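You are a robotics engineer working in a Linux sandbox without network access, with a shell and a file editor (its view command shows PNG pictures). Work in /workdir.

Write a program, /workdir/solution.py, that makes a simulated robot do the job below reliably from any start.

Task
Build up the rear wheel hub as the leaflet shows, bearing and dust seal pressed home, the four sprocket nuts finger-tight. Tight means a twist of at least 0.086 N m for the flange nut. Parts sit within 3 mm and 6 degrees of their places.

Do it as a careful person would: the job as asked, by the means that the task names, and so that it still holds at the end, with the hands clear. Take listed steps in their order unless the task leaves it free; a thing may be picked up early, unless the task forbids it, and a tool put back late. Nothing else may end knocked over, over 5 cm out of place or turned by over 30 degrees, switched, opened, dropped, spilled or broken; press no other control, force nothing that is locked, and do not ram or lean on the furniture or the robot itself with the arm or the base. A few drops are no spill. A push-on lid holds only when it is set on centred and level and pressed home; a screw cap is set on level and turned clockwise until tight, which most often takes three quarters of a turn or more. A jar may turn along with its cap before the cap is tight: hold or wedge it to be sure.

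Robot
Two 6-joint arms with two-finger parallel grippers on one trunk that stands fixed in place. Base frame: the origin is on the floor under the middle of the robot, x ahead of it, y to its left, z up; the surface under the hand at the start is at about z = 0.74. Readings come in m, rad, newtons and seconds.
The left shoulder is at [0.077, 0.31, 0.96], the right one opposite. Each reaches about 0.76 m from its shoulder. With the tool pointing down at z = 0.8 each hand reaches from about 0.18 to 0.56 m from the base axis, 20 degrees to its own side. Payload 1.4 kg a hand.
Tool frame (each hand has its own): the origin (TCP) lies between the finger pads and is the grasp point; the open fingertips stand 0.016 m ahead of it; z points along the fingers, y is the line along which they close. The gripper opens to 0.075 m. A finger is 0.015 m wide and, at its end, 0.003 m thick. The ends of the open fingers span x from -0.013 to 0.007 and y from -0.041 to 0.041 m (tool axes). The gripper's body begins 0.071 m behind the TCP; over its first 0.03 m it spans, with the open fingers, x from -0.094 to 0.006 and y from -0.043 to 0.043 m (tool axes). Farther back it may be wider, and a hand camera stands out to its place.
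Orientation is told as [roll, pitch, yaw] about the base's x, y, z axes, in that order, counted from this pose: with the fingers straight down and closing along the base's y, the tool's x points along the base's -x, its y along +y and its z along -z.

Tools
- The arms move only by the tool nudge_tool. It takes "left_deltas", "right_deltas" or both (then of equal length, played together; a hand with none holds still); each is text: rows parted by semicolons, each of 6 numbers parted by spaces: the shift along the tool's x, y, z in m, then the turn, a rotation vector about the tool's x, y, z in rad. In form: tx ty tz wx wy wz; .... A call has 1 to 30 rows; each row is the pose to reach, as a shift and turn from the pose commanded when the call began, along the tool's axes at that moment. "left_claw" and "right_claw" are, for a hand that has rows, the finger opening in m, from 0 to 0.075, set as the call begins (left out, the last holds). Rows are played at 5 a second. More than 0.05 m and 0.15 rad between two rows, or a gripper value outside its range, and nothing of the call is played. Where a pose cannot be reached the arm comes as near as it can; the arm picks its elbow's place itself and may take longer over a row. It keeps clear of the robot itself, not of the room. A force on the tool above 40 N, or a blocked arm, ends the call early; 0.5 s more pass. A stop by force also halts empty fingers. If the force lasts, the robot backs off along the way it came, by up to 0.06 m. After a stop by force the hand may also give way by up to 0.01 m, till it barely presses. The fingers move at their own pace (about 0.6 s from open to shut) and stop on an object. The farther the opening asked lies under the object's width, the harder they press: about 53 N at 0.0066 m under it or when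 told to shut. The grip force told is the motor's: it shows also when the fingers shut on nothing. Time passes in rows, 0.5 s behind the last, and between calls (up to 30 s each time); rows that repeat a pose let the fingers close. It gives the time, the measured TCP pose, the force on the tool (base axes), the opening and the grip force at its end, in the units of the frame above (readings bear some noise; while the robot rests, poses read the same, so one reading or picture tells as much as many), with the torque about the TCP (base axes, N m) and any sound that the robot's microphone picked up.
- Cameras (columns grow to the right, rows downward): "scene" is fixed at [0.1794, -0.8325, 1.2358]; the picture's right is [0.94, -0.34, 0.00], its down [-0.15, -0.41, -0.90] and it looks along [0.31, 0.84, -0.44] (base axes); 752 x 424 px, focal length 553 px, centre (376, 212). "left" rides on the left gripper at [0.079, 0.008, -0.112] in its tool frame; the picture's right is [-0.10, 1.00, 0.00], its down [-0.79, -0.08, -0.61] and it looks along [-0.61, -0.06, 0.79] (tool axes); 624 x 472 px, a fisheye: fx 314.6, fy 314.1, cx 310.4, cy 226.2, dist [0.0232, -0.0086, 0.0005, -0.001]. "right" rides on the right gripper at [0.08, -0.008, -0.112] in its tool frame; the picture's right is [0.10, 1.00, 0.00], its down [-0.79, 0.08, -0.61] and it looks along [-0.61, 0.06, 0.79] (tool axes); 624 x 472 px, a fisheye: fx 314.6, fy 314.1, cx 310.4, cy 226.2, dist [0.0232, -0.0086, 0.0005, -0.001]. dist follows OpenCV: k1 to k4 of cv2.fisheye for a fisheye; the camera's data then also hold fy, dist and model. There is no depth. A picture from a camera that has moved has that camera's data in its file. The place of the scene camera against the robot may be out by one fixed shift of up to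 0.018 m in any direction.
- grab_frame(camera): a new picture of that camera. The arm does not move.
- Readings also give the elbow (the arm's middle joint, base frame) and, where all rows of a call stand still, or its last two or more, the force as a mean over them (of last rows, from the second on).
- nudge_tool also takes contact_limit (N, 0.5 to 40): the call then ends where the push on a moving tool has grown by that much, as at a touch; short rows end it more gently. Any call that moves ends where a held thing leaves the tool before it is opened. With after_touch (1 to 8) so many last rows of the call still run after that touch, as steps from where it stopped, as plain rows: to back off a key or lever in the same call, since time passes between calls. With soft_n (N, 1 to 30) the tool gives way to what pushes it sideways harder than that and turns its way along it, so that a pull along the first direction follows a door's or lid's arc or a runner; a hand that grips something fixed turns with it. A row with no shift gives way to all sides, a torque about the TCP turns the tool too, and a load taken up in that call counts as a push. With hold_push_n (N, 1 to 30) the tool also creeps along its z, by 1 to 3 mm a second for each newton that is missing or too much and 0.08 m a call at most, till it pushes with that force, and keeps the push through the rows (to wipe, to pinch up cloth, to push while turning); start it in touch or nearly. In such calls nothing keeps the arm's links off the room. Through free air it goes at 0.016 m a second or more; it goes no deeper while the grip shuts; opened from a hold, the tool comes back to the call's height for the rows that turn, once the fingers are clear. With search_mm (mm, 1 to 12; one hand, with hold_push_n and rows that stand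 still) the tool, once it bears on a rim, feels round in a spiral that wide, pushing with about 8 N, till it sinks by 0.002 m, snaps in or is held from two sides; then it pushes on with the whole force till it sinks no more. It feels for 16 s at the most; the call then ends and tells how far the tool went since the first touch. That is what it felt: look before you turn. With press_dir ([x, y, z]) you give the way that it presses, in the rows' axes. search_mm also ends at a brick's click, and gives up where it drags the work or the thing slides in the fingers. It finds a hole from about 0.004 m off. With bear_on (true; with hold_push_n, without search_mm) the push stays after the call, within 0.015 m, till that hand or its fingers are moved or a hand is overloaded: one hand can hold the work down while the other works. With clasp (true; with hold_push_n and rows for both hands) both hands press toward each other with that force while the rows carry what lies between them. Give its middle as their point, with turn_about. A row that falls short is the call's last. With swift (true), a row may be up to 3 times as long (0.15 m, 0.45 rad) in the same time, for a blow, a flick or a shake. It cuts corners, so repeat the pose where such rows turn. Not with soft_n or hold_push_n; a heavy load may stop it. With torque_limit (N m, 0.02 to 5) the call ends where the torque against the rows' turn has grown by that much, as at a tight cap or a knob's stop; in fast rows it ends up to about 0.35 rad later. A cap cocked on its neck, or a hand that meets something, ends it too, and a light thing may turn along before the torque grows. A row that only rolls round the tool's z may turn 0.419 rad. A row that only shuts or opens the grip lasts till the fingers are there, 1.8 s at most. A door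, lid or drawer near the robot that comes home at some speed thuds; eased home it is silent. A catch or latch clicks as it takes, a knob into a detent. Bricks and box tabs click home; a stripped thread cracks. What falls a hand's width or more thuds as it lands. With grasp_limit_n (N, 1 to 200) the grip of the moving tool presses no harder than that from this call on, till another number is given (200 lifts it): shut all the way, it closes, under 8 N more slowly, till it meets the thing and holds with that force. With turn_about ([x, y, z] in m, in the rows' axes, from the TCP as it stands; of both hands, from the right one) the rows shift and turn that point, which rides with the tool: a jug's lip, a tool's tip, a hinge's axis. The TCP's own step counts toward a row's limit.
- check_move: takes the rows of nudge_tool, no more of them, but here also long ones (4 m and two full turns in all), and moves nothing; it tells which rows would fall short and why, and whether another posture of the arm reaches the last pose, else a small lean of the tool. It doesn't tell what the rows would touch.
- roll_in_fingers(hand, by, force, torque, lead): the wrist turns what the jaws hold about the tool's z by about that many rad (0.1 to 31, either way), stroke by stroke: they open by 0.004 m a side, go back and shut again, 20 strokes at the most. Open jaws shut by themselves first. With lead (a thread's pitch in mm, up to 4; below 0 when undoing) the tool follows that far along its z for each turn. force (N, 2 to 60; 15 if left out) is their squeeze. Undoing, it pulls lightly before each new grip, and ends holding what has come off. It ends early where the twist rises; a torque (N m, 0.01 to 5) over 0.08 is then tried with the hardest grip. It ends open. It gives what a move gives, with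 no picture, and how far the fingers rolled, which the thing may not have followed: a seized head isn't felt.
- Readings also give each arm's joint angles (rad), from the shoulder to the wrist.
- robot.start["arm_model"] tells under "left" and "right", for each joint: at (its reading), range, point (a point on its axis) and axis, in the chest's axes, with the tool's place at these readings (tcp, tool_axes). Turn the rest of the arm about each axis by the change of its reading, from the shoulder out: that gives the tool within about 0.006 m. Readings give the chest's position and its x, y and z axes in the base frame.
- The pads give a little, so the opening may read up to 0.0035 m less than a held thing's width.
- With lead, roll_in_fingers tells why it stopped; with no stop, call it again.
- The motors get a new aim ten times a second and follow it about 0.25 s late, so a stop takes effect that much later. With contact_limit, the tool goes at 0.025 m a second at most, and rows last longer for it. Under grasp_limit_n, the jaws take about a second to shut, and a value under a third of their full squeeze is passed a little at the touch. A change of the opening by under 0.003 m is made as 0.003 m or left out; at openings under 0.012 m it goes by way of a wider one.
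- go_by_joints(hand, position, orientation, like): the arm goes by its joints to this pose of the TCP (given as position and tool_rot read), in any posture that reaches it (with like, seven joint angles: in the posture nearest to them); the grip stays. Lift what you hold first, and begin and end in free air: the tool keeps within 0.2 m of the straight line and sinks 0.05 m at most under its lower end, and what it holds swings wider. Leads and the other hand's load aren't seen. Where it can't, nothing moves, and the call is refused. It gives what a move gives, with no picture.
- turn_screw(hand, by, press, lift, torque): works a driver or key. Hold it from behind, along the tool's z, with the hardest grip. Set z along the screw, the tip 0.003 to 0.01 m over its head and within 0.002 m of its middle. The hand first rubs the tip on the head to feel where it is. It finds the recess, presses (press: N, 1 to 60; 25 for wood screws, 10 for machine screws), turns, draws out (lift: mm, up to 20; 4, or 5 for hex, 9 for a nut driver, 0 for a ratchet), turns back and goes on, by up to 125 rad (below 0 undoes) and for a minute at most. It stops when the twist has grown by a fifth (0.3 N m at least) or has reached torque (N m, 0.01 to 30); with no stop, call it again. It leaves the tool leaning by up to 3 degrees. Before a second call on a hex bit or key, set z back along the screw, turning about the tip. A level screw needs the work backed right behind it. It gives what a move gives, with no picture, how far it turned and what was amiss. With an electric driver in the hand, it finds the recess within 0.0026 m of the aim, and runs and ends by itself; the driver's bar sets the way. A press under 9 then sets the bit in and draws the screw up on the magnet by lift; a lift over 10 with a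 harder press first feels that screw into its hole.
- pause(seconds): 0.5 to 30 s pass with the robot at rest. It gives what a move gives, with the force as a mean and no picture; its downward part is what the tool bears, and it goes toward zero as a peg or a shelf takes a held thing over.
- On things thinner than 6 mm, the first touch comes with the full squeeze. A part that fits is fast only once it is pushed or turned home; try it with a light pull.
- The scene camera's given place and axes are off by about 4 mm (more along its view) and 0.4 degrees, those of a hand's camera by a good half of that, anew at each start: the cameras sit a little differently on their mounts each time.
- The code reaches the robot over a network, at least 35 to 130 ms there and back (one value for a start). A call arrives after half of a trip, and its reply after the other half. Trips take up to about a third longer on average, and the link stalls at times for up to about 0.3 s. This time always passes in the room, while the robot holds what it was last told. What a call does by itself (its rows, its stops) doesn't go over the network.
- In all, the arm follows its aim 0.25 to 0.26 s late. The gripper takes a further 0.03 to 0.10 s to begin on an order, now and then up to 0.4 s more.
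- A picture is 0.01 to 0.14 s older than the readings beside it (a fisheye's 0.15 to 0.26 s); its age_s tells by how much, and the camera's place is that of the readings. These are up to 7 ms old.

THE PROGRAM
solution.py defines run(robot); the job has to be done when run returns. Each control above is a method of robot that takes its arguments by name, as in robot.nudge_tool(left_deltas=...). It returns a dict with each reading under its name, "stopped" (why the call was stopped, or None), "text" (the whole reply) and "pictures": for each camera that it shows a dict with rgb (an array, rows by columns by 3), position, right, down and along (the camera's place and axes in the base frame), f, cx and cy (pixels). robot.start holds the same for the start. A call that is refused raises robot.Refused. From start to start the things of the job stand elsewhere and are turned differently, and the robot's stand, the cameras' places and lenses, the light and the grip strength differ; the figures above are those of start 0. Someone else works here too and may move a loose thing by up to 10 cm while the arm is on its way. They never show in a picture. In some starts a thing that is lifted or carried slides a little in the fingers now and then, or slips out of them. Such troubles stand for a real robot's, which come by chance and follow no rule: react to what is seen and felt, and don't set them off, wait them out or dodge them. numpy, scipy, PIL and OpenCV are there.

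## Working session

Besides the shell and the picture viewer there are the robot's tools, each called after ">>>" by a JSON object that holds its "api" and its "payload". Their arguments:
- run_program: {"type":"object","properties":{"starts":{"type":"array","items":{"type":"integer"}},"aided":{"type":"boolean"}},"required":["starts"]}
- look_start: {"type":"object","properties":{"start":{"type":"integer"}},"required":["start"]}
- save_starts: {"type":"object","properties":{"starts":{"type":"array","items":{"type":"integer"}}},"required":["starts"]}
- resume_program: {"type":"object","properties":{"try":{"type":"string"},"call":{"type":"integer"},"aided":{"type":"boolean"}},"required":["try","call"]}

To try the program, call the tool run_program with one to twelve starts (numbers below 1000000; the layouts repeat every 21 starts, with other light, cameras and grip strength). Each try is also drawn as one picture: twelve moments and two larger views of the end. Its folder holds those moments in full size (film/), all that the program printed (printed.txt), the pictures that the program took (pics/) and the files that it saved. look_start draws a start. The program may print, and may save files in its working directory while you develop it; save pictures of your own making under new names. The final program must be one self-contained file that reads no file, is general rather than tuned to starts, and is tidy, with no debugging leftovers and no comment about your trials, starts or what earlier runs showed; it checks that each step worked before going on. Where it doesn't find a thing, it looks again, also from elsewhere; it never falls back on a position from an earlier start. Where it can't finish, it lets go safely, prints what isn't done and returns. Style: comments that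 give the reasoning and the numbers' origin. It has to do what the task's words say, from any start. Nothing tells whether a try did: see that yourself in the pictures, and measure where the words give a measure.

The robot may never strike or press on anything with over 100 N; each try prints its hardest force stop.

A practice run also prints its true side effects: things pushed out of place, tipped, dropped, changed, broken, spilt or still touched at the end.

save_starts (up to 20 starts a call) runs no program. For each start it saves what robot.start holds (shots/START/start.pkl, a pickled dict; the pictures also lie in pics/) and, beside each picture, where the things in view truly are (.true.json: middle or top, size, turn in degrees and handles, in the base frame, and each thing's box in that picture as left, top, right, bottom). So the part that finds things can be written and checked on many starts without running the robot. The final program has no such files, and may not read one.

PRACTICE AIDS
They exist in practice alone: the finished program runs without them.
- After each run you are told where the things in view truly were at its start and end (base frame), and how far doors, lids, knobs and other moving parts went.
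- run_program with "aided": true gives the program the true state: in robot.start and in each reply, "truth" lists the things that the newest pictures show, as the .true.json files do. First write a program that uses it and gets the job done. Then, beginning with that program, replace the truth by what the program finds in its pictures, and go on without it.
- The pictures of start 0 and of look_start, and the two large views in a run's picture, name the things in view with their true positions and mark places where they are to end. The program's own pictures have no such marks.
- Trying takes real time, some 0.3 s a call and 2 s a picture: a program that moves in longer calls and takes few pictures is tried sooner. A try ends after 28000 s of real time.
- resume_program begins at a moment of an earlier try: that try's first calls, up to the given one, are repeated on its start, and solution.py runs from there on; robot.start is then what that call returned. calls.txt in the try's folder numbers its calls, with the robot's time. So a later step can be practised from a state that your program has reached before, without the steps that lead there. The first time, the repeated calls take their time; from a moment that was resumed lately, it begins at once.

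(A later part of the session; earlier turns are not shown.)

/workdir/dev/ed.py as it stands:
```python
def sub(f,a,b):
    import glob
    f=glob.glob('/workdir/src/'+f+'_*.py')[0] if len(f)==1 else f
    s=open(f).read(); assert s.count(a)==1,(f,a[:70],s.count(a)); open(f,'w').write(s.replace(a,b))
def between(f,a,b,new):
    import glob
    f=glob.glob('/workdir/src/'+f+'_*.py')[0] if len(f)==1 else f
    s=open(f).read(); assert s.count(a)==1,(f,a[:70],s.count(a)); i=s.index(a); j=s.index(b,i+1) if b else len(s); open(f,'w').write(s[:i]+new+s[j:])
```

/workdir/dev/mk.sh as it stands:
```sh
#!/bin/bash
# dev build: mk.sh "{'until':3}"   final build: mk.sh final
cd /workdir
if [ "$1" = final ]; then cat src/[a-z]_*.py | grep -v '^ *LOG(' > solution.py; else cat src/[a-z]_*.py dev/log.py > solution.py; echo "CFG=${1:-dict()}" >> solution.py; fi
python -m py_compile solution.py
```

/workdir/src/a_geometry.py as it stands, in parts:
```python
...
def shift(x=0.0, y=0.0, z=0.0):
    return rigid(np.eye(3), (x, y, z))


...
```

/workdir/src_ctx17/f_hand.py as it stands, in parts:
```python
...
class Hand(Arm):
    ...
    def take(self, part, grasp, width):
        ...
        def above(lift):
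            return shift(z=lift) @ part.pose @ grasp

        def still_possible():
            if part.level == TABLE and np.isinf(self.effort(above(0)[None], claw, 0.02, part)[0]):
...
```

>>> {"api": "resume_program", "payload": {"try": "067_start249", "call": 420, "aided": true}}

```text
start 249: the program ran to its end; ended at 900 s after 97 calls; force stops 0; side effects: none; picture: runs/068_start249/film.png
truly, at the start (base frame, m): rear wheel hub middle [0.574, -0.022, 0.771], turned -168.0 degrees; black distance tube middle [0.541, 0.255, 0.757], turned 76.0 degrees; rubber damper middle [0.398, -0.134, 0.751], turned -115.0 degrees; rubber damper middle [0.369, 0.049, 0.751], turned -4.0 degrees; rubber damper middle [0.507, 0.354, 0.751], turned -157.0 degrees; rubber damper middle [0.483, 0.174, 0.751], turned 23.0 degrees; sprocket carrier middle [0.395, -0.271, 0.761], turned 95.0 degrees; chain sprocket middle [0.603, -0.275, 0.752], turned -70.0 degrees; silver axle collar middle [0.357, 0.229, 0.751], turned -76.0 degrees; wheel bearing middle [0.43, -0.016, 0.746], turned 52.0 degrees; green dust seal middle [0.608, 0.161, 0.744], turned -102.0 degrees; flange nut middle [0.38, -0.403, 0.746], turned -91.0 degrees; flange nut middle [0.449, -0.439, 0.746], turned 86.0 degrees; flange nut middle [0.622, -0.493, 0.746], turned -82.0 degrees; flange nut middle [0.524, -0.501, 0.746], turned -40.0 degrees
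truly, at the end (base frame, m): rear wheel hub middle [0.374, -0.079, 0.771], turned -166.0 degrees; rubber damper middle [0.407, -0.099, 0.789], turned -31.0 degrees; rubber damper middle [0.355, -0.111, 0.789], turned -122.0 degrees; rubber damper middle [0.342, -0.06, 0.789], turned 150.0 degrees; rubber damper middle [0.394, -0.048, 0.789], turned 59.0 degrees; sprocket carrier middle [0.374, -0.08, 0.806], turned -166.0 degrees; chain sprocket middle [0.603, -0.275, 0.752], turned -70.0 degrees; silver axle collar middle [0.357, 0.229, 0.751], turned -76.0 degrees; wheel bearing middle [0.374, -0.079, 0.796], turned 2.0 degrees; green dust seal middle [0.608, 0.161, 0.744], turned -102.0 degrees; flange nut middle [0.38, -0.403, 0.746], turned -91.0 degrees; flange nut middle [0.449, -0.439, 0.746], turned 86.0 degrees; flange nut middle [0.622, -0.493, 0.746], turned -82.0 degrees; flange nut middle [0.524, -0.501, 0.746], turned -40.0 degrees
Setback: the carrier slipped out of the fingers
Setback: the fingers don't get round the carrier
ALL DONE t=900
```

```bash
cd /workdir; cut -c1-170 runs/068_start249/log.txt | grep -v "identify\|patch" | head -70
```

```text
#421 t718 fetch carrier right lean 0.00 cost 0.02 [394.2 -271.4] -> [373.7 -79.8]
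#433 t741 miss [-0.3 0.9 -0.4 0.0 -0.1 0.2]
#435 t744 grip w51.7 m 0.77 off [0.0 -0.2 0.2 -0.3 -0.4 0.2]
#437 t748   said: stopped in row 7 (right hand): the held thing left the tool; the commanded pose is now the measured one
#437 t748 >> Setback: the carrier slipped out of the fingers
#443 t755 find carrier [ 0.394 -0.143] ['carrier']
#447 t764 aloft carrier 0 s 0.00 [0.8  0.82] [382.7 -178.3 760.2] tilt 32 TRUE ('[2.3 -8.7 -32.2]', 32, 'h96')
#447 t764 ferry carrier right lean 0.00 cost 0.36 [382.7 -178.3] -> [420.0 -560.0]
#454 t792 miss [1.4 -1.3 -15.8 -0.9 -1.0 1.0]
#456 t795 miss [1.1 -1.3 -15.8 -0.9 -1.3 1.1]
#458 t797 miss [1.3 -0.9 -15.8 -1.4 -1.0 1.0]
#460 t799 miss [1.0 -1.2 -15.5 -0.7 -1.3 1.0]
#460 t799 >> Setback: the fingers don't get round the carrier
#461 t801 ferry carrier right lean 0.00 cost 0.41 [383.5 -176.5] -> [420.0 -560.0]
#469 t817 miss [-0.5 0.8 1.5 0.4 0.4 -0.7]
#471 t820 grip w51.7 m 0.78 off [0.1 2.1 0.9 0.5 -0.1 -0.7]
#480 t837 fetch carrier right lean 0.00 cost 0.02 [422.0 -561.9] -> [374.4 -79.8]
#486 t851 sight carrier m 0.73 moved [0.3 0.6 4.4 0.0 0.0 0.0] z 4.4
#488 t854 sight carrier m 0.71 moved [0.2 -0.1 4.5 0.0 0.0 0.1] z 4.5
#490 t856 sight carrier m 0.40 moved [0.0 1.1 1.9 0.0 0.0 1.1] z 1.9
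#490 t856 miss [0.3 1.4 -3.5 0.0 -0.1 1.1]
#492 t858 sight carrier m 0.68 moved [-0.0 -1.3 4.6 0.0 0.0 -1.2] z 4.6
#492 t858 miss [-0.7 -0.6 -0.1 -0.0 0.2 -1.3]
#494 t861 grip w51.7 m 0.76 off [-0.2 0.9 0.6 -0.5 0.3 -1.1]
#498 t871 gauge [-0.6 0.2 75.1 0.0 0.0 0.1] m 0.74 0.78 w51.7 TRUE-est [0.2 -0.1 -1.1] h42
#500 t873 gauge [0.3 -1.0 68.4 0.0 -0.4 -0.0] m 0.74 0.82 w51.7 TRUE-est [-0.5 -0.5 -1.4] h42
#502 t876 gauge [1.2 -0.4 67.5 -0.1 -0.1 -0.1] m 0.73 0.77 w51.7 TRUE-est [0.2 -0.2 -1.5] h42
#504 t878 gauge [-0.3 0.9 64.5 0.4 0.4 -0.2] m 0.71 0.65 w51.7 TRUE-est [0.5 -0.1 -1.5] h43
#506 t881 gauge [-0.1 0.4 67.5 -0.1 -0.1 -0.2] m 0.73 0.73 w51.7 TRUE-est [-0.3 -0.8 -1.5] h42
#509 t885 gauge [-0.2 0.1 45.4 -0.4 -0.1 -0.3] m 0.70 0.71 w51.7 TRUE-est [-0.2 -0.8 -0.4] h41
#514 t892 height carrier -0.4 tilt 0.7 m 0.71 TRUE-est [-0.3 -1.1 -0.1] h41
#514 t892 >> Done: carrier
#514 t892 CHECKPOINT 9
#517 t900 >> ALL DONE t=900
```

View /workdir/runs/068_start249/film.png

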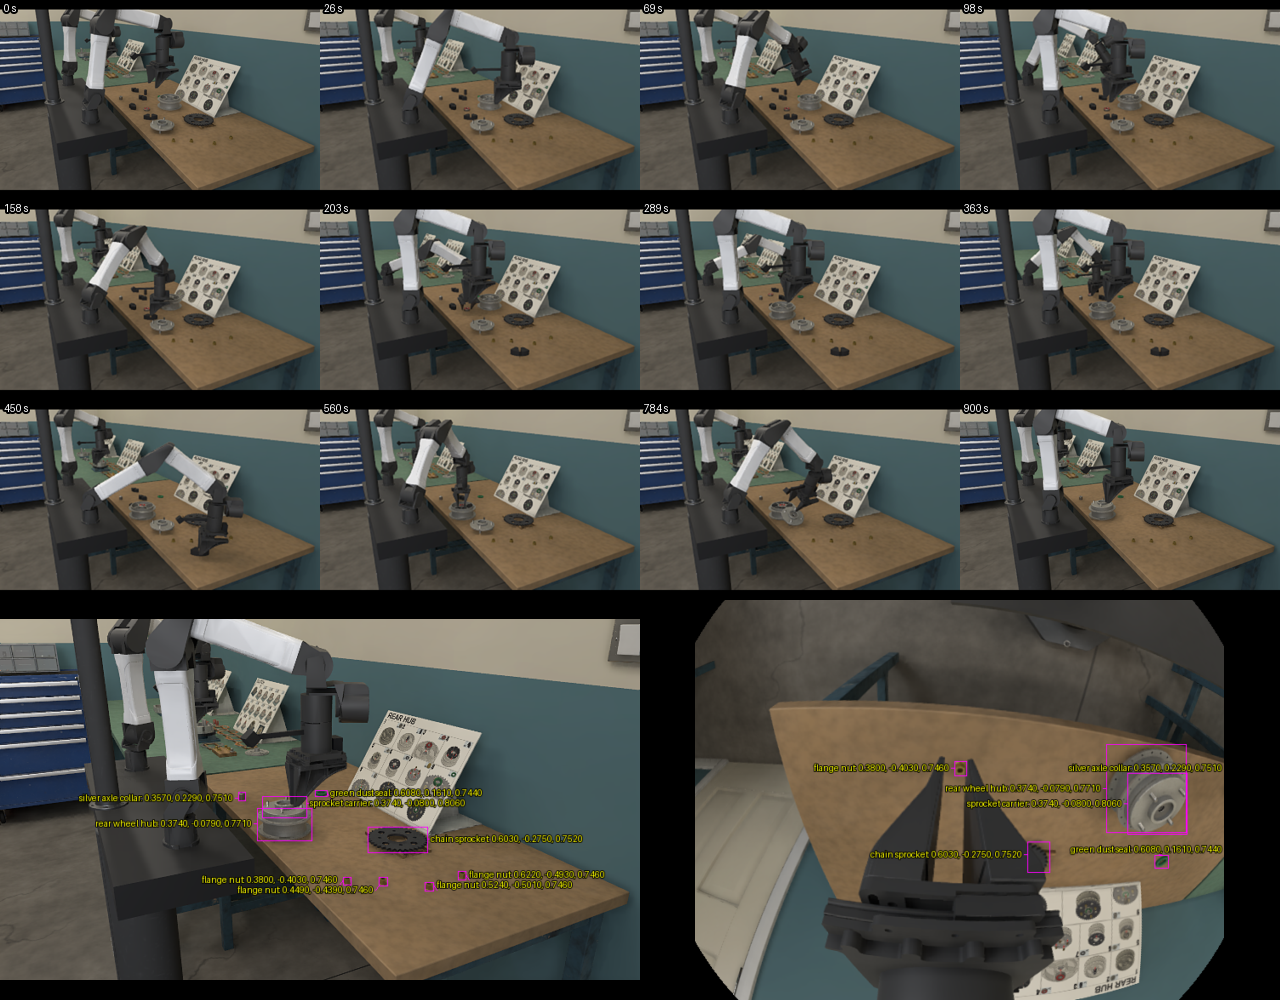

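```bash
cd /workdir && cat > /tmp/e2.py <<'E'
exec(open('/workdir/dev/ed.py').read())
sub('f','''            return shift(z=lift) @ part.pose @ grasp

        def still''','''            return part.pose @ shift(z=lift) @ grasp

        def still''')
E
python /tmp/e2.py; dev/mk.sh "dict(until=3)"
```

```text
(no output)
```

>>> {"api": "run_program", "payload": {"starts": [237], "aided": true}}

```text
start 237: the program ran to its end; ended at 283 s after 154 calls; force stops 0; side effects: none; picture: runs/069_start237/film.png
truly, at the start (base frame, m): rear wheel hub middle [0.583, -0.114, 0.771], turned -94.0 degrees; black distance tube middle [0.366, -0.111, 0.757], turned 47.0 degrees; rubber damper middle [0.45, -0.005, 0.751], turned -163.0 degrees; rubber damper middle [0.428, 0.191, 0.751], turned -27.0 degrees; rubber damper middle [0.565, 0.26, 0.751], turned -85.0 degrees; rubber damper middle [0.668, 0.102, 0.751], turned -152.0 degrees; sprocket carrier middle [0.414, -0.286, 0.761], turned -80.0 degrees; chain sprocket middle [0.653, -0.325, 0.752], turned -70.0 degrees; silver axle collar middle [0.578, 0.096, 0.751], turned -24.0 degrees; wheel bearing middle [0.404, -0.175, 0.746], turned 101.0 degrees; green dust seal middle [0.548, -0.311, 0.744], turned -120.0 degrees; flange nut middle [0.482, -0.427, 0.746], turned -109.0 degrees; flange nut middle [0.402, -0.561, 0.746], turned 136.0 degrees; flange nut middle [0.657, -0.467, 0.746], turned -170.0 degrees; flange nut middle [0.434, -0.389, 0.746], turned 2.0 degrees
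truly, at the end (base frame, m): rear wheel hub middle [0.421, -0.134, 0.771], turned -94.0 degrees; black distance tube middle [0.42, -0.135, 0.772], turned 28.0 degrees; rubber damper middle [0.45, -0.005, 0.751], turned -163.0 degrees; rubber damper middle [0.428, 0.191, 0.751], turned -27.0 degrees; rubber damper middle [0.565, 0.26, 0.751], turned -85.0 degrees; rubber damper middle [0.668, 0.102, 0.751], turned -152.0 degrees; sprocket carrier middle [0.414, -0.286, 0.761], turned -80.0 degrees; chain sprocket middle [0.653, -0.325, 0.752], turned -70.0 degrees; silver axle collar middle [0.578, 0.096, 0.751], turned -24.0 degrees; wheel bearing middle [0.465, -0.497, 0.746], turned 71.0 degrees; green dust seal middle [0.548, -0.311, 0.744], turned -120.0 degrees; flange nut middle [0.482, -0.427, 0.746], turned -109.0 degrees; flange nut middle [0.402, -0.561, 0.746], turned 136.0 degrees; flange nut middle [0.657, -0.467, 0.746], turned -170.0 degrees; flange nut middle [0.434, -0.389, 0.746], turned 2.0 degrees
ALL DONE t=283
```

```bash
cd /workdir && cut -c1-150 runs/069_start237/log.txt | grep "cal \|missing\|>>" | head; dev/mk.sh "dict()"; cp -r src src_070
```

```text
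#59 t114 cal [ 3.555  7.255 12.257 21.877] 77
#59 t114 missing [] (np.float64(-0.3500000000000074), np.float64(0.08499999999998331), array([0.012, 0.765]))
#59 t114 missing []
#59 t114 >> Done: finding the parts
#116 t227 >> Done: drawing the hub near
#151 t276 >> Done: distance tube
#154 t283 >> ALL DONE t=283
```

>>> {"api": "run_program", "payload": {"starts": [252,253,255,256,258,260,262,263,265,267,269,271], "aided": true}}

```text
start 252: the program ran to its end; ended at 1963 s after 938 calls; force stops 0; side effects: none; picture: runs/070_start252/film.png
truly, at the start (base frame, m): rear wheel hub middle [0.508, -0.075, 0.771], turned -90.0 degrees; black distance tube middle [0.596, 0.179, 0.757], turned 103.0 degrees; rubber damper middle [0.36, -0.022, 0.751], turned 45.0 degrees; rubber damper middle [0.44, 0.303, 0.751], turned -37.0 degrees; rubber damper middle [0.588, 0.266, 0.751], turned -96.0 degrees; rubber damper middle [0.492, 0.192, 0.751], turned 77.0 degrees; sprocket carrier middle [0.383, -0.255, 0.761], turned -160.0 degrees; chain sprocket middle [0.574, -0.279, 0.752], turned -68.0 degrees; silver axle collar middle [0.619, -0.077, 0.751], turned 1.0 degrees; wheel bearing middle [0.407, 0.089, 0.746], turned 108.0 degrees; green dust seal middle [0.534, 0.118, 0.744], turned -27.0 degrees; flange nut middle [0.623, -0.032, 0.746], turned 98.0 degrees; flange nut middle [0.401, -0.134, 0.746], turned 1.0 degrees; flange nut middle [0.663, -0.138, 0.746], turned 136.0 degrees; flange nut middle [0.443, -0.374, 0.746], turned -75.0 degrees
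truly, at the end (base frame, m): rear wheel hub middle [0.357, -0.018, 0.771], turned -93.0 degrees; sprocket carrier middle [0.356, -0.018, 0.806], turned -93.0 degrees; chain sprocket middle [0.355, -0.018, 0.813], turned -94.0 degrees; silver axle collar middle [0.356, -0.019, 0.826], turned 29.0 degrees; wheel bearing middle [0.357, -0.018, 0.796], turned 30.0 degrees; green dust seal middle [0.356, -0.018, 0.819], turned 3.0 degrees; flange nut middle [0.322, -0.048, 0.822], turned -178.0 degrees; flange nut middle [0.326, 0.015, 0.822], turned 65.0 degrees; flange nut middle [0.389, 0.012, 0.822], turned -177.0 degrees; flange nut middle [0.386, -0.052, 0.822], turned -4.0 degrees
ALL DONE t=1963

start 253: the program ran to its end; ended at 2140 s after 1052 calls; force stops 1, the hardest at 40 N; side effects: none; picture: runs/070_start253/film.png
truly, at the start (base frame, m): rear wheel hub middle [0.521, 0.033, 0.771], turned -78.0 degrees; black distance tube middle [0.593, 0.425, 0.757], turned -112.0 degrees; rubber damper middle [0.681, 0.281, 0.751], turned 113.0 degrees; rubber damper middle [0.461, 0.378, 0.751], turned -100.0 degrees; rubber damper middle [0.574, 0.218, 0.751], turned -31.0 degrees; rubber damper middle [0.379, 0.303, 0.751], turned 126.0 degrees; sprocket carrier middle [0.553, -0.446, 0.761], turned -38.0 degrees; chain sprocket middle [0.572, -0.225, 0.752], turned -65.0 degrees; silver axle collar middle [0.646, 0.121, 0.751], turned 52.0 degrees; wheel bearing middle [0.345, -0.14, 0.746], turned 74.0 degrees; green dust seal middle [0.385, 0.142, 0.744], turned -129.0 degrees; flange nut middle [0.422, -0.252, 0.746], turned -15.0 degrees; flange nut middle [0.411, -0.344, 0.746], turned -28.0 degrees; flange nut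 middle [0.393, -0.145, 0.746], turned 106.0 degrees; flange nut middle [0.367, -0.293, 0.746], turned 66.0 degrees
truly, at the end (base frame, m): rear wheel hub middle [0.382, -0.03, 0.771], turned -78.0 degrees; sprocket carrier middle [0.382, -0.03, 0.806], turned 101.0 degrees; chain sprocket middle [0.382, -0.03, 0.813], turned 11.0 degrees; silver axle collar middle [0.382, -0.03, 0.826], turned -9.0 degrees; green dust seal middle [0.382, -0.03, 0.819], turned -131.0 degrees; flange nut middle [0.344, -0.005, 0.822], turned 67.0 degrees; flange nut middle [0.419, -0.055, 0.822], turned 54.0 degrees; flange nut middle [0.407, 0.008, 0.822], turned -119.0 degrees; flange nut middle [0.356, -0.067, 0.822], turned 176.0 degrees
Setback: the carrier doesn't go in
ALL DONE t=2140

start 255: the program ran to its end; ended at 1362 s after 788 calls; force stops 0; side effects: none; picture: runs/070_start255/film.png
truly, at the start (base frame, m): rear wheel hub middle [0.648, 0.052, 0.771], turned -172.0 degrees; black distance tube middle [0.511, 0.258, 0.757], turned 60.0 degrees; rubber damper middle [0.687, 0.421, 0.751], turned 26.0 degrees; rubber damper middle [0.513, 0.17, 0.751], turned 8.0 degrees; rubber damper middle [0.606, 0.227, 0.751], turned -144.0 degrees; rubber damper middle [0.556, 0.368, 0.751], turned 145.0 degrees; sprocket carrier middle [0.468, -0.155, 0.761], turned 86.0 degrees; chain sprocket middle [0.663, -0.239, 0.75], turned -74.0 degrees; silver axle collar middle [0.743, 0.25, 0.751], turned 21.0 degrees; wheel bearing middle [0.475, 0.077, 0.746], turned -12.0 degrees; green dust seal middle [0.441, 0.205, 0.744], turned 75.0 degrees; flange nut middle [0.528, -0.248, 0.746], turned 128.0 degrees; flange nut middle [0.464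, 0.018, 0.746], turned -167.0 degrees; flange nut middle [0.762, 0.066, 0.746], turned 103.0 degrees; flange nut middle [0.535, -0.349, 0.746], turned -96.0 degrees
truly, at the end (base frame, m): rear wheel hub middle [0.464, -0.521, 0.771], turned -175.0 degrees; rubber damper middle [0.488, -0.492, 0.789], turned 49.0 degrees; rubber damper middle [0.492, -0.546, 0.789], turned -41.0 degrees; rubber damper middle [0.439, -0.549, 0.789], turned -130.0 degrees; rubber damper middle [0.434, -0.497, 0.789], turned 140.0 degrees; sprocket carrier middle [0.463, -0.522, 0.806], turned 5.0 degrees; chain sprocket middle [0.553, -0.39, 0.743], turned 70.0 degrees; silver axle collar middle [0.743, 0.25, 0.751], turned 21.0 degrees; wheel bearing middle [0.464, -0.521, 0.796], turned -37.0 degrees; green dust seal middle [0.441, 0.205, 0.744], turned 75.0 degrees; flange nut middle [0.511, -0.303, 0.746], turned 144.0 degrees; flange nut middle [0.464, 0.018, 0.746], turned -167.0 degrees; flange nut middle [0.762, 0.066, 0.746], turned 103.0 degrees; flange nut middle [0.523, -0.468, 0.746], turned -53.0 degrees
Setback: the damper slipped out of the fingers
Setback: the damper has to be taken another way
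Setback: the fingers don't get round the sprocket
Setback: the sprocket slipped out of the fingers
Setback: the sprocket slipped out of the fingers
Setback: the sprocket slipped out of the fingers
Setback: the sprocket slipped out of the fingers
Setback: the sprocket slipped out of the fingers
Setback: the sprocket slipped out of the fingers
Setback: the sprocket slipped out of the fingers
Setback: the sprocket slipped out of the fingers
Setback: the hub isn't where it was
Setback: the hub isn't where it was
Setback: the hub isn't where it was
Setback: the hub isn't where it was
Setback: the hub isn't where it was
Setback: the hub isn't where it was
Setback: the hub isn't where it was
Setback: the hub isn't where it was
Setback: the hub isn't where it was
Setback: the hub isn't where it was
Setback: the hub isn't where it was
Setback: the hub isn't where it was
Setback: the hub isn't where it was
Setback: the hub isn't where it was
Setback: the hub isn't where it was
Not done: sprocket t=1361

start 256: the program ran to its end; ended at 2183 s after 1037 calls; force stops 0; side effects: none; picture: runs/070_start256/film.png
truly, at the start (base frame, m): rear wheel hub middle [0.498, -0.129, 0.771], turned -83.0 degrees; black distance tube middle [0.56, -0.011, 0.757], turned 131.0 degrees; rubber damper middle [0.681, 0.053, 0.751], turned 24.0 degrees; rubber damper middle [0.449, 0.233, 0.751], turned 157.0 degrees; rubber damper middle [0.67, -0.112, 0.751], turned 142.0 degrees; rubber damper middle [0.576, 0.207, 0.751], turned -44.0 degrees; sprocket carrier middle [0.439, -0.311, 0.761], turned 23.0 degrees; chain sprocket middle [0.653, -0.325, 0.752], turned -70.0 degrees; silver axle collar middle [0.693, -0.03, 0.751], turned 147.0 degrees;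 wheel bearing middle [0.533, 0.289, 0.746], turned 48.0 degrees; green dust seal middle [0.453, 0.093, 0.744], turned -22.0 degrees; flange nut middle [0.37, -0.085, 0.746], turned 70.0 degrees; flange nut middle [0.505, -0.45, 0.746], turned -74.0 degrees; flange nut middle [0.485, -0.533, 0.746], turned 67.0 degrees; flange nut middle [0.504, -0.569, 0.746], turned -82.0 degrees
truly, at the end (base frame, m): rear wheel hub middle [0.423, -0.1, 0.771], turned -84.0 degrees; sprocket carrier middle [0.421, -0.1, 0.806], turned 5.0 degrees; chain sprocket middle [0.421, -0.1, 0.813], turned 5.0 degrees; silver axle collar middle [0.421, -0.1, 0.826], turned 174.0 degrees; green dust seal middle [0.421, -0.1, 0.819], turned 79.0 degrees; flange nut middle [0.45, -0.065, 0.822], turned 110.0 degrees; flange nut middle [0.392, -0.135, 0.822], turned 44.0 degrees; flange nut middle [0.387, -0.071, 0.822], turned 114.0 degrees; flange nut middle [0.456, -0.129, 0.822], turned -80.0 degrees
Setback: the sprocket slipped out of the fingers
Setback: the sprocket slipped out of the fingers
ALL DONE t=2183

start 258: the program ran to its end; ended at 2160 s after 1072 calls; force stops 0; side effects: none; picture: runs/070_start258/film.png
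truly, at the start (base frame, m): rear wheel hub middle [0.583, -0.114, 0.771], turned -94.0 degrees; black distance tube middle [0.366, -0.111, 0.757], turned 47.0 degrees; rubber damper middle [0.45, -0.005, 0.751], turned -163.0 degrees; rubber damper middle [0.428, 0.191, 0.751], turned -27.0 degrees; rubber damper middle [0.565, 0.26, 0.751], turned -85.0 degrees; rubber damper middle [0.668, 0.102, 0.751], turned -152.0 degrees; sprocket carrier middle [0.414, -0.286, 0.761], turned -80.0 degrees; chain sprocket middle [0.653, -0.325, 0.752], turned -70.0 degrees; silver axle collar middle [0.578, 0.096, 0.751], turned -24.0 degrees; wheel bearing middle [0.404, -0.175, 0.746], turned 101.0 degrees; green dust seal middle [0.548, -0.311, 0.744], turned -120.0 degrees; flange nut middle [0.482, -0.427, 0.746], turned -109.0 degrees; flange nut middle [0.402, -0.561, 0.746], turned 136.0 degrees; flange nut middle [0.657, -0.467, 0.746], turned -170.0 degrees; flange nut middle [0.434, -0.389, 0.746], turned 2.0 degrees
truly, at the end (base frame, m): rear wheel hub middle [0.422, -0.131, 0.771], turned -94.0 degrees; sprocket carrier middle [0.423, -0.131, 0.806], turned -95.0 degrees; chain sprocket middle [0.423, -0.13, 0.813], turned 85.0 degrees; silver axle collar middle [0.424, -0.13, 0.826], turned -118.0 degrees; green dust seal middle [0.423, -0.131, 0.819], turned -171.0 degrees; flange nut middle [0.389, -0.16, 0.822], turned -16.0 degrees; flange nut middle [0.452, -0.165, 0.822], turned -141.0 degrees; flange nut middle [0.457, -0.101, 0.822], turned -76.0 degrees; flange nut middle [0.394, -0.096, 0.822], turned 109.0 degrees
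ALL DONE t=2160

start 260: the program ran to its end; ended at 2180 s after 1057 calls; force stops 0; side effects: none; picture: runs/070_start260/film.png
truly, at the start (base frame, m): rear wheel hub middle [0.408, 0.049, 0.771], turned 76.0 degrees; black distance tube middle [0.423, 0.186, 0.757], turned 95.0 degrees; rubber damper middle [0.599, 0.015, 0.751], turned 154.0 degrees; rubber damper middle [0.515, 0.297, 0.751], turned -38.0 degrees; rubber damper middle [0.401, 0.263, 0.751], turned -138.0 degrees; rubber damper middle [0.432, 0.401, 0.751], turned 84.0 degrees; sprocket carrier middle [0.405, -0.147, 0.761], turned -116.0 degrees; chain sprocket middle [0.607, -0.18, 0.752], turned -76.0 degrees; silver axle collar middle [0.609, 0.217, 0.751], turned -43.0 degrees; wheel bearing middle [0.339, 0.361, 0.746], turned 94.0 degrees; green dust seal middle [0.559, 0.115, 0.744], turned -140.0 degrees; flange nut middle [0.581, -0.308, 0.746], turned 69.0 degrees; flange nut middle [0.337, -0.383, 0.746], turned 22.0 degrees; flange nut middle [0.529, 0.031, 0.746], turned -83.0 degrees; flange nut middle [0.515, -0.316, 0.746], turned -1.0 degrees
truly, at the end (base frame, m): rear wheel hub middle [0.374, -0.039, 0.771], turned 81.0 degrees; sprocket carrier middle [0.374, -0.038, 0.806], turned -100.0 degrees; chain sprocket middle [0.374, -0.038, 0.813], turned 80.0 degrees; silver axle collar middle [0.374, -0.038, 0.826], turned -10.0 degrees; green dust seal middle [0.374, -0.038, 0.819], turned -112.0 degrees; flange nut middle [0.411, -0.012, 0.822], turned 178.0 degrees; flange nut middle [0.348, -0.001, 0.822], turned 125.0 degrees; flange nut middle [0.337, -0.063, 0.822], turned -2.0 degrees; flange nut middle [0.4, -0.075, 0.822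], turned 112.0 degrees
Setback: the damper slipped out of the fingers
Setback: the nut has to be taken another way
Setback: the collar isn't where it was
ALL DONE t=2180

start 262: the program ran to its end; ended at 2183 s after 1041 calls; force stops 0; side effects: none; picture: runs/070_start262/film.png
truly, at the start (base frame, m): rear wheel hub middle [0.542, -0.06, 0.771], turned 41.0 degrees; black distance tube middle [0.428, 0.109, 0.757], turned 77.0 degrees; rubber damper middle [0.546, 0.214, 0.751], turned 106.0 degrees; rubber damper middle [0.359, 0.316, 0.751], turned -164.0 degrees; rubber damper middle [0.497, 0.113, 0.751], turned 130.0 degrees; rubber damper middle [0.653, 0.267, 0.751], turned -169.0 degrees; sprocket carrier middle [0.399, -0.261, 0.761], turned 166.0 degrees; chain sprocket middle [0.599, -0.271, 0.752], turned -70.0 degrees; silver axle collar middle [0.375, 0.135, 0.751], turned 44.0 degrees; wheel bearing middle [0.367, -0.127, 0.746], turned -58.0 degrees; green dust seal middle [0.516, 0.334, 0.744], turned -63.0 degrees; flange nut middle [0.447, -0.472, 0.746], turned 53.0 degrees; flange nut middle [0.494, -0.415, 0.746], turned 69.0 degrees; flange nut middle [0.364, 0.005, 0.746], turned -97.0 degrees; flange nut middle [0.569, -0.47, 0.746], turned -3.0 degrees
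truly, at the end (base frame, m): rear wheel hub middle [0.376, -0.037, 0.771], turned 41.0 degrees; sprocket carrier middle [0.375, -0.038, 0.806], turned -141.0 degrees; chain sprocket middle [0.376, -0.037, 0.813], turned -141.0 degrees; silver axle collar middle [0.375, -0.037, 0.826], turned -35.0 degrees; green dust seal middle [0.375, -0.038, 0.819], turned -78.0 degrees; flange nut middle [0.331, -0.033, 0.822], turned -175.0 degrees; flange nut middle [0.42, -0.042, 0.822], turned 172.0 degrees; flange nut middle [0.371, -0.082, 0.822], turned 118.0 degrees; flange nut middle [0.38, 0.007, 0.822], turned 123.0 degrees
ALL DONE t=2183

start 263: the program ran to its end; ended at 2155 s after 1038 calls; force stops 0; side effects: none; picture: runs/070_start263/film.png
truly, at the start (base frame, m): rear wheel hub middle [0.508, -0.079, 0.771], turned -90.0 degrees; black distance tube middle [0.4, -0.163, 0.757], turned 32.0 degrees; rubber damper middle [0.52, 0.057, 0.751], turned -167.0 degrees; rubber damper middle [0.408, 0.14, 0.751], turned 155.0 degrees; rubber damper middle [0.338, -0.02, 0.751], turned 149.0 degrees; rubber damper middle [0.647, 0.271, 0.751], turned 32.0 degrees; sprocket carrier middle [0.381, -0.263, 0.761], turned 93.0 degrees; chain sprocket middle [0.603, -0.275, 0.752], turned -70.0 degrees; silver axle collar middle [0.422, 0.036, 0.751], turned 16.0 degrees; wheel bearing middle [0.494, 0.135, 0.746], turned 3.0 degrees; green dust seal middle [0.595, 0.187, 0.744], turned 48.0 degrees; flange nut middle [0.361, -0.389, 0.746], turned -169.0 degrees; flange nut middle [0.407, -0.085, 0.746], turned -38.0 degrees; flange nut middle [0.446, -0.454, 0.746], turned -176.0 degrees; flange nut middle [0.566, -0.561, 0.746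], turned 31.0 degrees
truly, at the end (base frame, m): rear wheel hub middle [0.38, -0.061, 0.771], turned -92.0 degrees; sprocket carrier middle [0.38, -0.061, 0.806], turned 86.0 degrees; chain sprocket middle [0.38, -0.061, 0.813], turned -93.0 degrees; silver axle collar middle [0.38, -0.061, 0.826], turned -155.0 degrees; green dust seal middle [0.38, -0.061, 0.819], turned -24.0 degrees; flange nut middle [0.414, -0.032, 0.822], turned -62.0 degrees; flange nut middle [0.35, -0.028, 0.822], turned 63.0 degrees; flange nut middle [0.346, -0.091, 0.822], turned -65.0 degrees; flange nut middle [0.41, -0.095, 0.822], turned -173.0 degrees
Setback: the nut has to be taken another way
Setback: the nut has to be taken another way
Setback: the nut has to be taken another way
Setback: the nut has to be taken another way
Setback: the nut has turned in the fingers
ALL DONE t=2155

start 265: the program ran to its end; ended at 2292 s after 1168 calls; force stops 0; side effects: none; picture: runs/070_start265/film.png
truly, at the start (base frame, m): rear wheel hub middle [0.671, 0.026, 0.771], turned -178.0 degrees; black distance tube middle [0.447, 0.062, 0.757], turned -25.0 degrees; rubber damper middle [0.539, 0.187, 0.751], turned -172.0 degrees; rubber damper middle [0.477, 0.268, 0.751], turned -82.0 degrees; rubber damper middle [0.693, 0.193, 0.751], turned 100.0 degrees; rubber damper middle [0.756, 0.314, 0.751], turned -160.0 degrees; sprocket carrier middle [0.525, -0.174, 0.761], turned -87.0 degrees; chain sprocket middle [0.703, -0.175, 0.752], turned -70.0 degrees; silver axle collar middle [0.615, 0.316, 0.751], turned 51.0 degrees; wheel bearing middle [0.448, 0.116, 0.746], turned 55.0 degrees; green dust seal middle [0.498, 0.009, 0.744], turned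 0.0 degrees; flange nut middle [0.459, -0.065, 0.746], turned -103.0 degrees; flange nut middle [0.455, -0.309, 0.746], turned 27.0 degrees; flange nut middle [0.497, -0.078, 0.746], turned -84.0 degrees; flange nut middle [0.524, -0.32, 0.746], turned -148.0 degrees
truly, at the end (base frame, m): rear wheel hub middle [0.465, -0.175, 0.771], turned -173.0 degrees; sprocket carrier middle [0.467, -0.175, 0.806], turned -83.0 degrees; chain sprocket middle [0.467, -0.176, 0.813], turned -83.0 degrees; silver axle collar middle [0.467, -0.175, 0.826], turned -5.0 degrees; green dust seal middle [0.467, -0.175, 0.819], turned -116.0 degrees; flange nut middle [0.502, -0.203, 0.822], turned -86.0 degrees; flange nut middle [0.439, -0.21, 0.822], turned 93.0 degrees; flange nut middle [0.495, -0.14, 0.822], turned -21.0 degrees; flange nut middle [0.432, -0.147, 0.822], turned -77.0 degrees
Setback: the hub isn't where it was
ALL DONE t=2292

start 267: the program ran to its end; ended at 1916 s after 903 calls; force stops 0; side effects: none; picture: runs/070_start267/film.png
truly, at the start (base frame, m): rear wheel hub middle [0.473, -0.033, 0.771], turned 94.0 degrees; black distance tube middle [0.502, 0.078, 0.757], turned -131.0 degrees; rubber damper middle [0.337, 0.178, 0.751], turned -26.0 degrees; rubber damper middle [0.405, 0.385, 0.751], turned -45.0 degrees; rubber damper middle [0.471, 0.155, 0.751], turned 111.0 degrees; rubber damper middle [0.63, 0.334, 0.751], turned -106.0 degrees; sprocket carrier middle [0.371, -0.221, 0.761], turned -91.0 degrees; chain sprocket middle [0.553, -0.225, 0.752], turned -70.0 degrees; silver axle collar middle [0.382, 0.098, 0.751], turned 47.0 degrees; wheel bearing middle [0.528, 0.226, 0.746], turned 11.0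 degrees; green dust seal middle [0.403, 0.28, 0.744], turned -32.0 degrees; flange nut middle [0.407, -0.378, 0.746], turned -167.0 degrees; flange nut middle [0.339, -0.365, 0.746], turned -174.0 degrees; flange nut middle [0.276, -0.188, 0.746], turned -127.0 degrees; flange nut middle [0.375, -0.304, 0.746], turned 0.0 degrees
truly, at the end (base frame, m): rear wheel hub middle [0.375, -0.021, 0.771], turned 95.0 degrees; sprocket carrier middle [0.375, -0.022, 0.806], turned -86.0 degrees; chain sprocket middle [0.375, -0.022, 0.813], turned -85.0 degrees; silver axle collar middle [0.375, -0.022, 0.826], turned 35.0 degrees; green dust seal middle [0.375, -0.022, 0.819], turned -38.0 degrees; flange nut middle [0.405, 0.012, 0.822], turned -58.0 degrees; flange nut middle [0.341, 0.007, 0.822], turned -53.0 degrees; flange nut middle [0.345, -0.056, 0.822], turned -57.0 degrees; flange nut middle [0.409, -0.052, 0.822], turned 113.0 degrees
ALL DONE t=1916

start 269: the program ran to its end; ended at 2099 s after 1005 calls; force stops 1, the hardest at 40 N; side effects: none; picture: runs/070_start269/film.png
truly, at the start (base frame, m): rear wheel hub middle [0.529, -0.029, 0.771], turned -94.0 degrees; black distance tube middle [0.352, 0.038, 0.757], turned 138.0 degrees; rubber damper middle [0.403, 0.332, 0.751], turned -169.0 degrees; rubber damper middle [0.488, 0.417, 0.751], turned 47.0 degrees; rubber damper middle [0.559, 0.128, 0.751], turned 177.0 degrees; rubber damper middle [0.455, 0.169, 0.751], turned 90.0 degrees; sprocket carrier middle [0.385, -0.195, 0.761], turned -84.0 degrees; chain sprocket middle [0.598, -0.228, 0.752], turned -73.0 degrees; silver axle collar middle [0.341, 0.1, 0.751], turned -39.0 degrees; wheel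 bearing middle [0.623, 0.349, 0.746], turned 123.0 degrees; green dust seal middle [0.511, 0.278, 0.744], turned 65.0 degrees; flange nut middle [0.633, -0.385, 0.746], turned 48.0 degrees; flange nut middle [0.368, -0.074, 0.746], turned -75.0 degrees; flange nut middle [0.441, -0.347, 0.746], turned -116.0 degrees; flange nut middle [0.406, -0.419, 0.746], turned -163.0 degrees
truly, at the end (base frame, m): rear wheel hub middle [0.377, -0.066, 0.771], turned -98.0 degrees; sprocket carrier middle [0.377, -0.066, 0.806], turned -100.0 degrees; chain sprocket middle [0.377, -0.065, 0.813], turned -100.0 degrees; silver axle collar middle [0.377, -0.066, 0.826], turned -37.0 degrees; green dust seal middle [0.377, -0.066, 0.819], turned 99.0 degrees; flange nut middle [0.403, -0.103, 0.822], turned 172.0 degrees; flange nut middle [0.414, -0.04, 0.822], turned -6.0 degrees; flange nut middle [0.351, -0.029, 0.822], turned 4.0 degrees; flange nut middle [0.34, -0.092, 0.822], turned -65.0 degrees
Setback: the bearing isn't where it was
Setback: the hub isn't where it was
Setback: the collar slipped out of the fingers
ALL DONE t=2099

start 271: the program ran to its end; ended at 2126 s after 983 calls; force stops 0; side effects: none; picture: runs/070_start271/film.png
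truly, at the start (base frame, m): rear wheel hub middle [0.407, -0.015, 0.771], turned 0.0 degrees; black distance tube middle [0.483, 0.241, 0.757], turned -138.0 degrees; rubber damper middle [0.397, 0.28, 0.751], turned -27.0 degrees; rubber damper middle [0.742, 0.263, 0.751], turned 23.0 degrees; rubber damper middle [0.539, 0.121, 0.751], turned 96.0 degrees; rubber damper middle [0.543, -0.009, 0.751], turned 16.0 degrees; sprocket carrier middle [0.417, -0.23, 0.761], turned -71.0 degrees; chain sprocket middle [0.603, -0.225, 0.752], turned -70.0 degrees; silver axle collar middle [0.608, 0.148, 0.751], turned 170.0 degrees; wheel bearing middle [0.433, 0.13, 0.746], turned 49.0 degrees; green dust seal middle [0.652, -0.017, 0.744], turned -64.0 degrees; flange nut middle [0.408, -0.356, 0.746], turned 152.0 degrees; flange nut middle [0.471, -0.443, 0.746], turned 110.0 degrees; flange nut middle [0.591, -0.387, 0.746], turned 75.0 degrees; flange nut middle [0.405, -0.43, 0.746], turned 59.0 degrees
truly, at the end (base frame, m): rear wheel hub middle [0.388, -0.015, 0.771], turned 0.0 degrees; sprocket carrier middle [0.388, -0.015, 0.806], turned -92.0 degrees; chain sprocket middle [0.389, -0.015, 0.813], turned -92.0 degrees; silver axle collar middle [0.388, -0.014, 0.826], turned 79.0 degrees; green dust seal middle [0.388, -0.015, 0.819], turned -10.0 degrees; flange nut middle [0.355, -0.046, 0.822], turned -118.0 degrees; flange nut middle [0.357, 0.018, 0.822], turned -112.0 degrees; flange nut middle [0.419, -0.048, 0.822], turned 55.0 degrees; flange nut middle [0.421, 0.016, 0.822], turned -177.0 degrees
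ALL DONE t=2126
```

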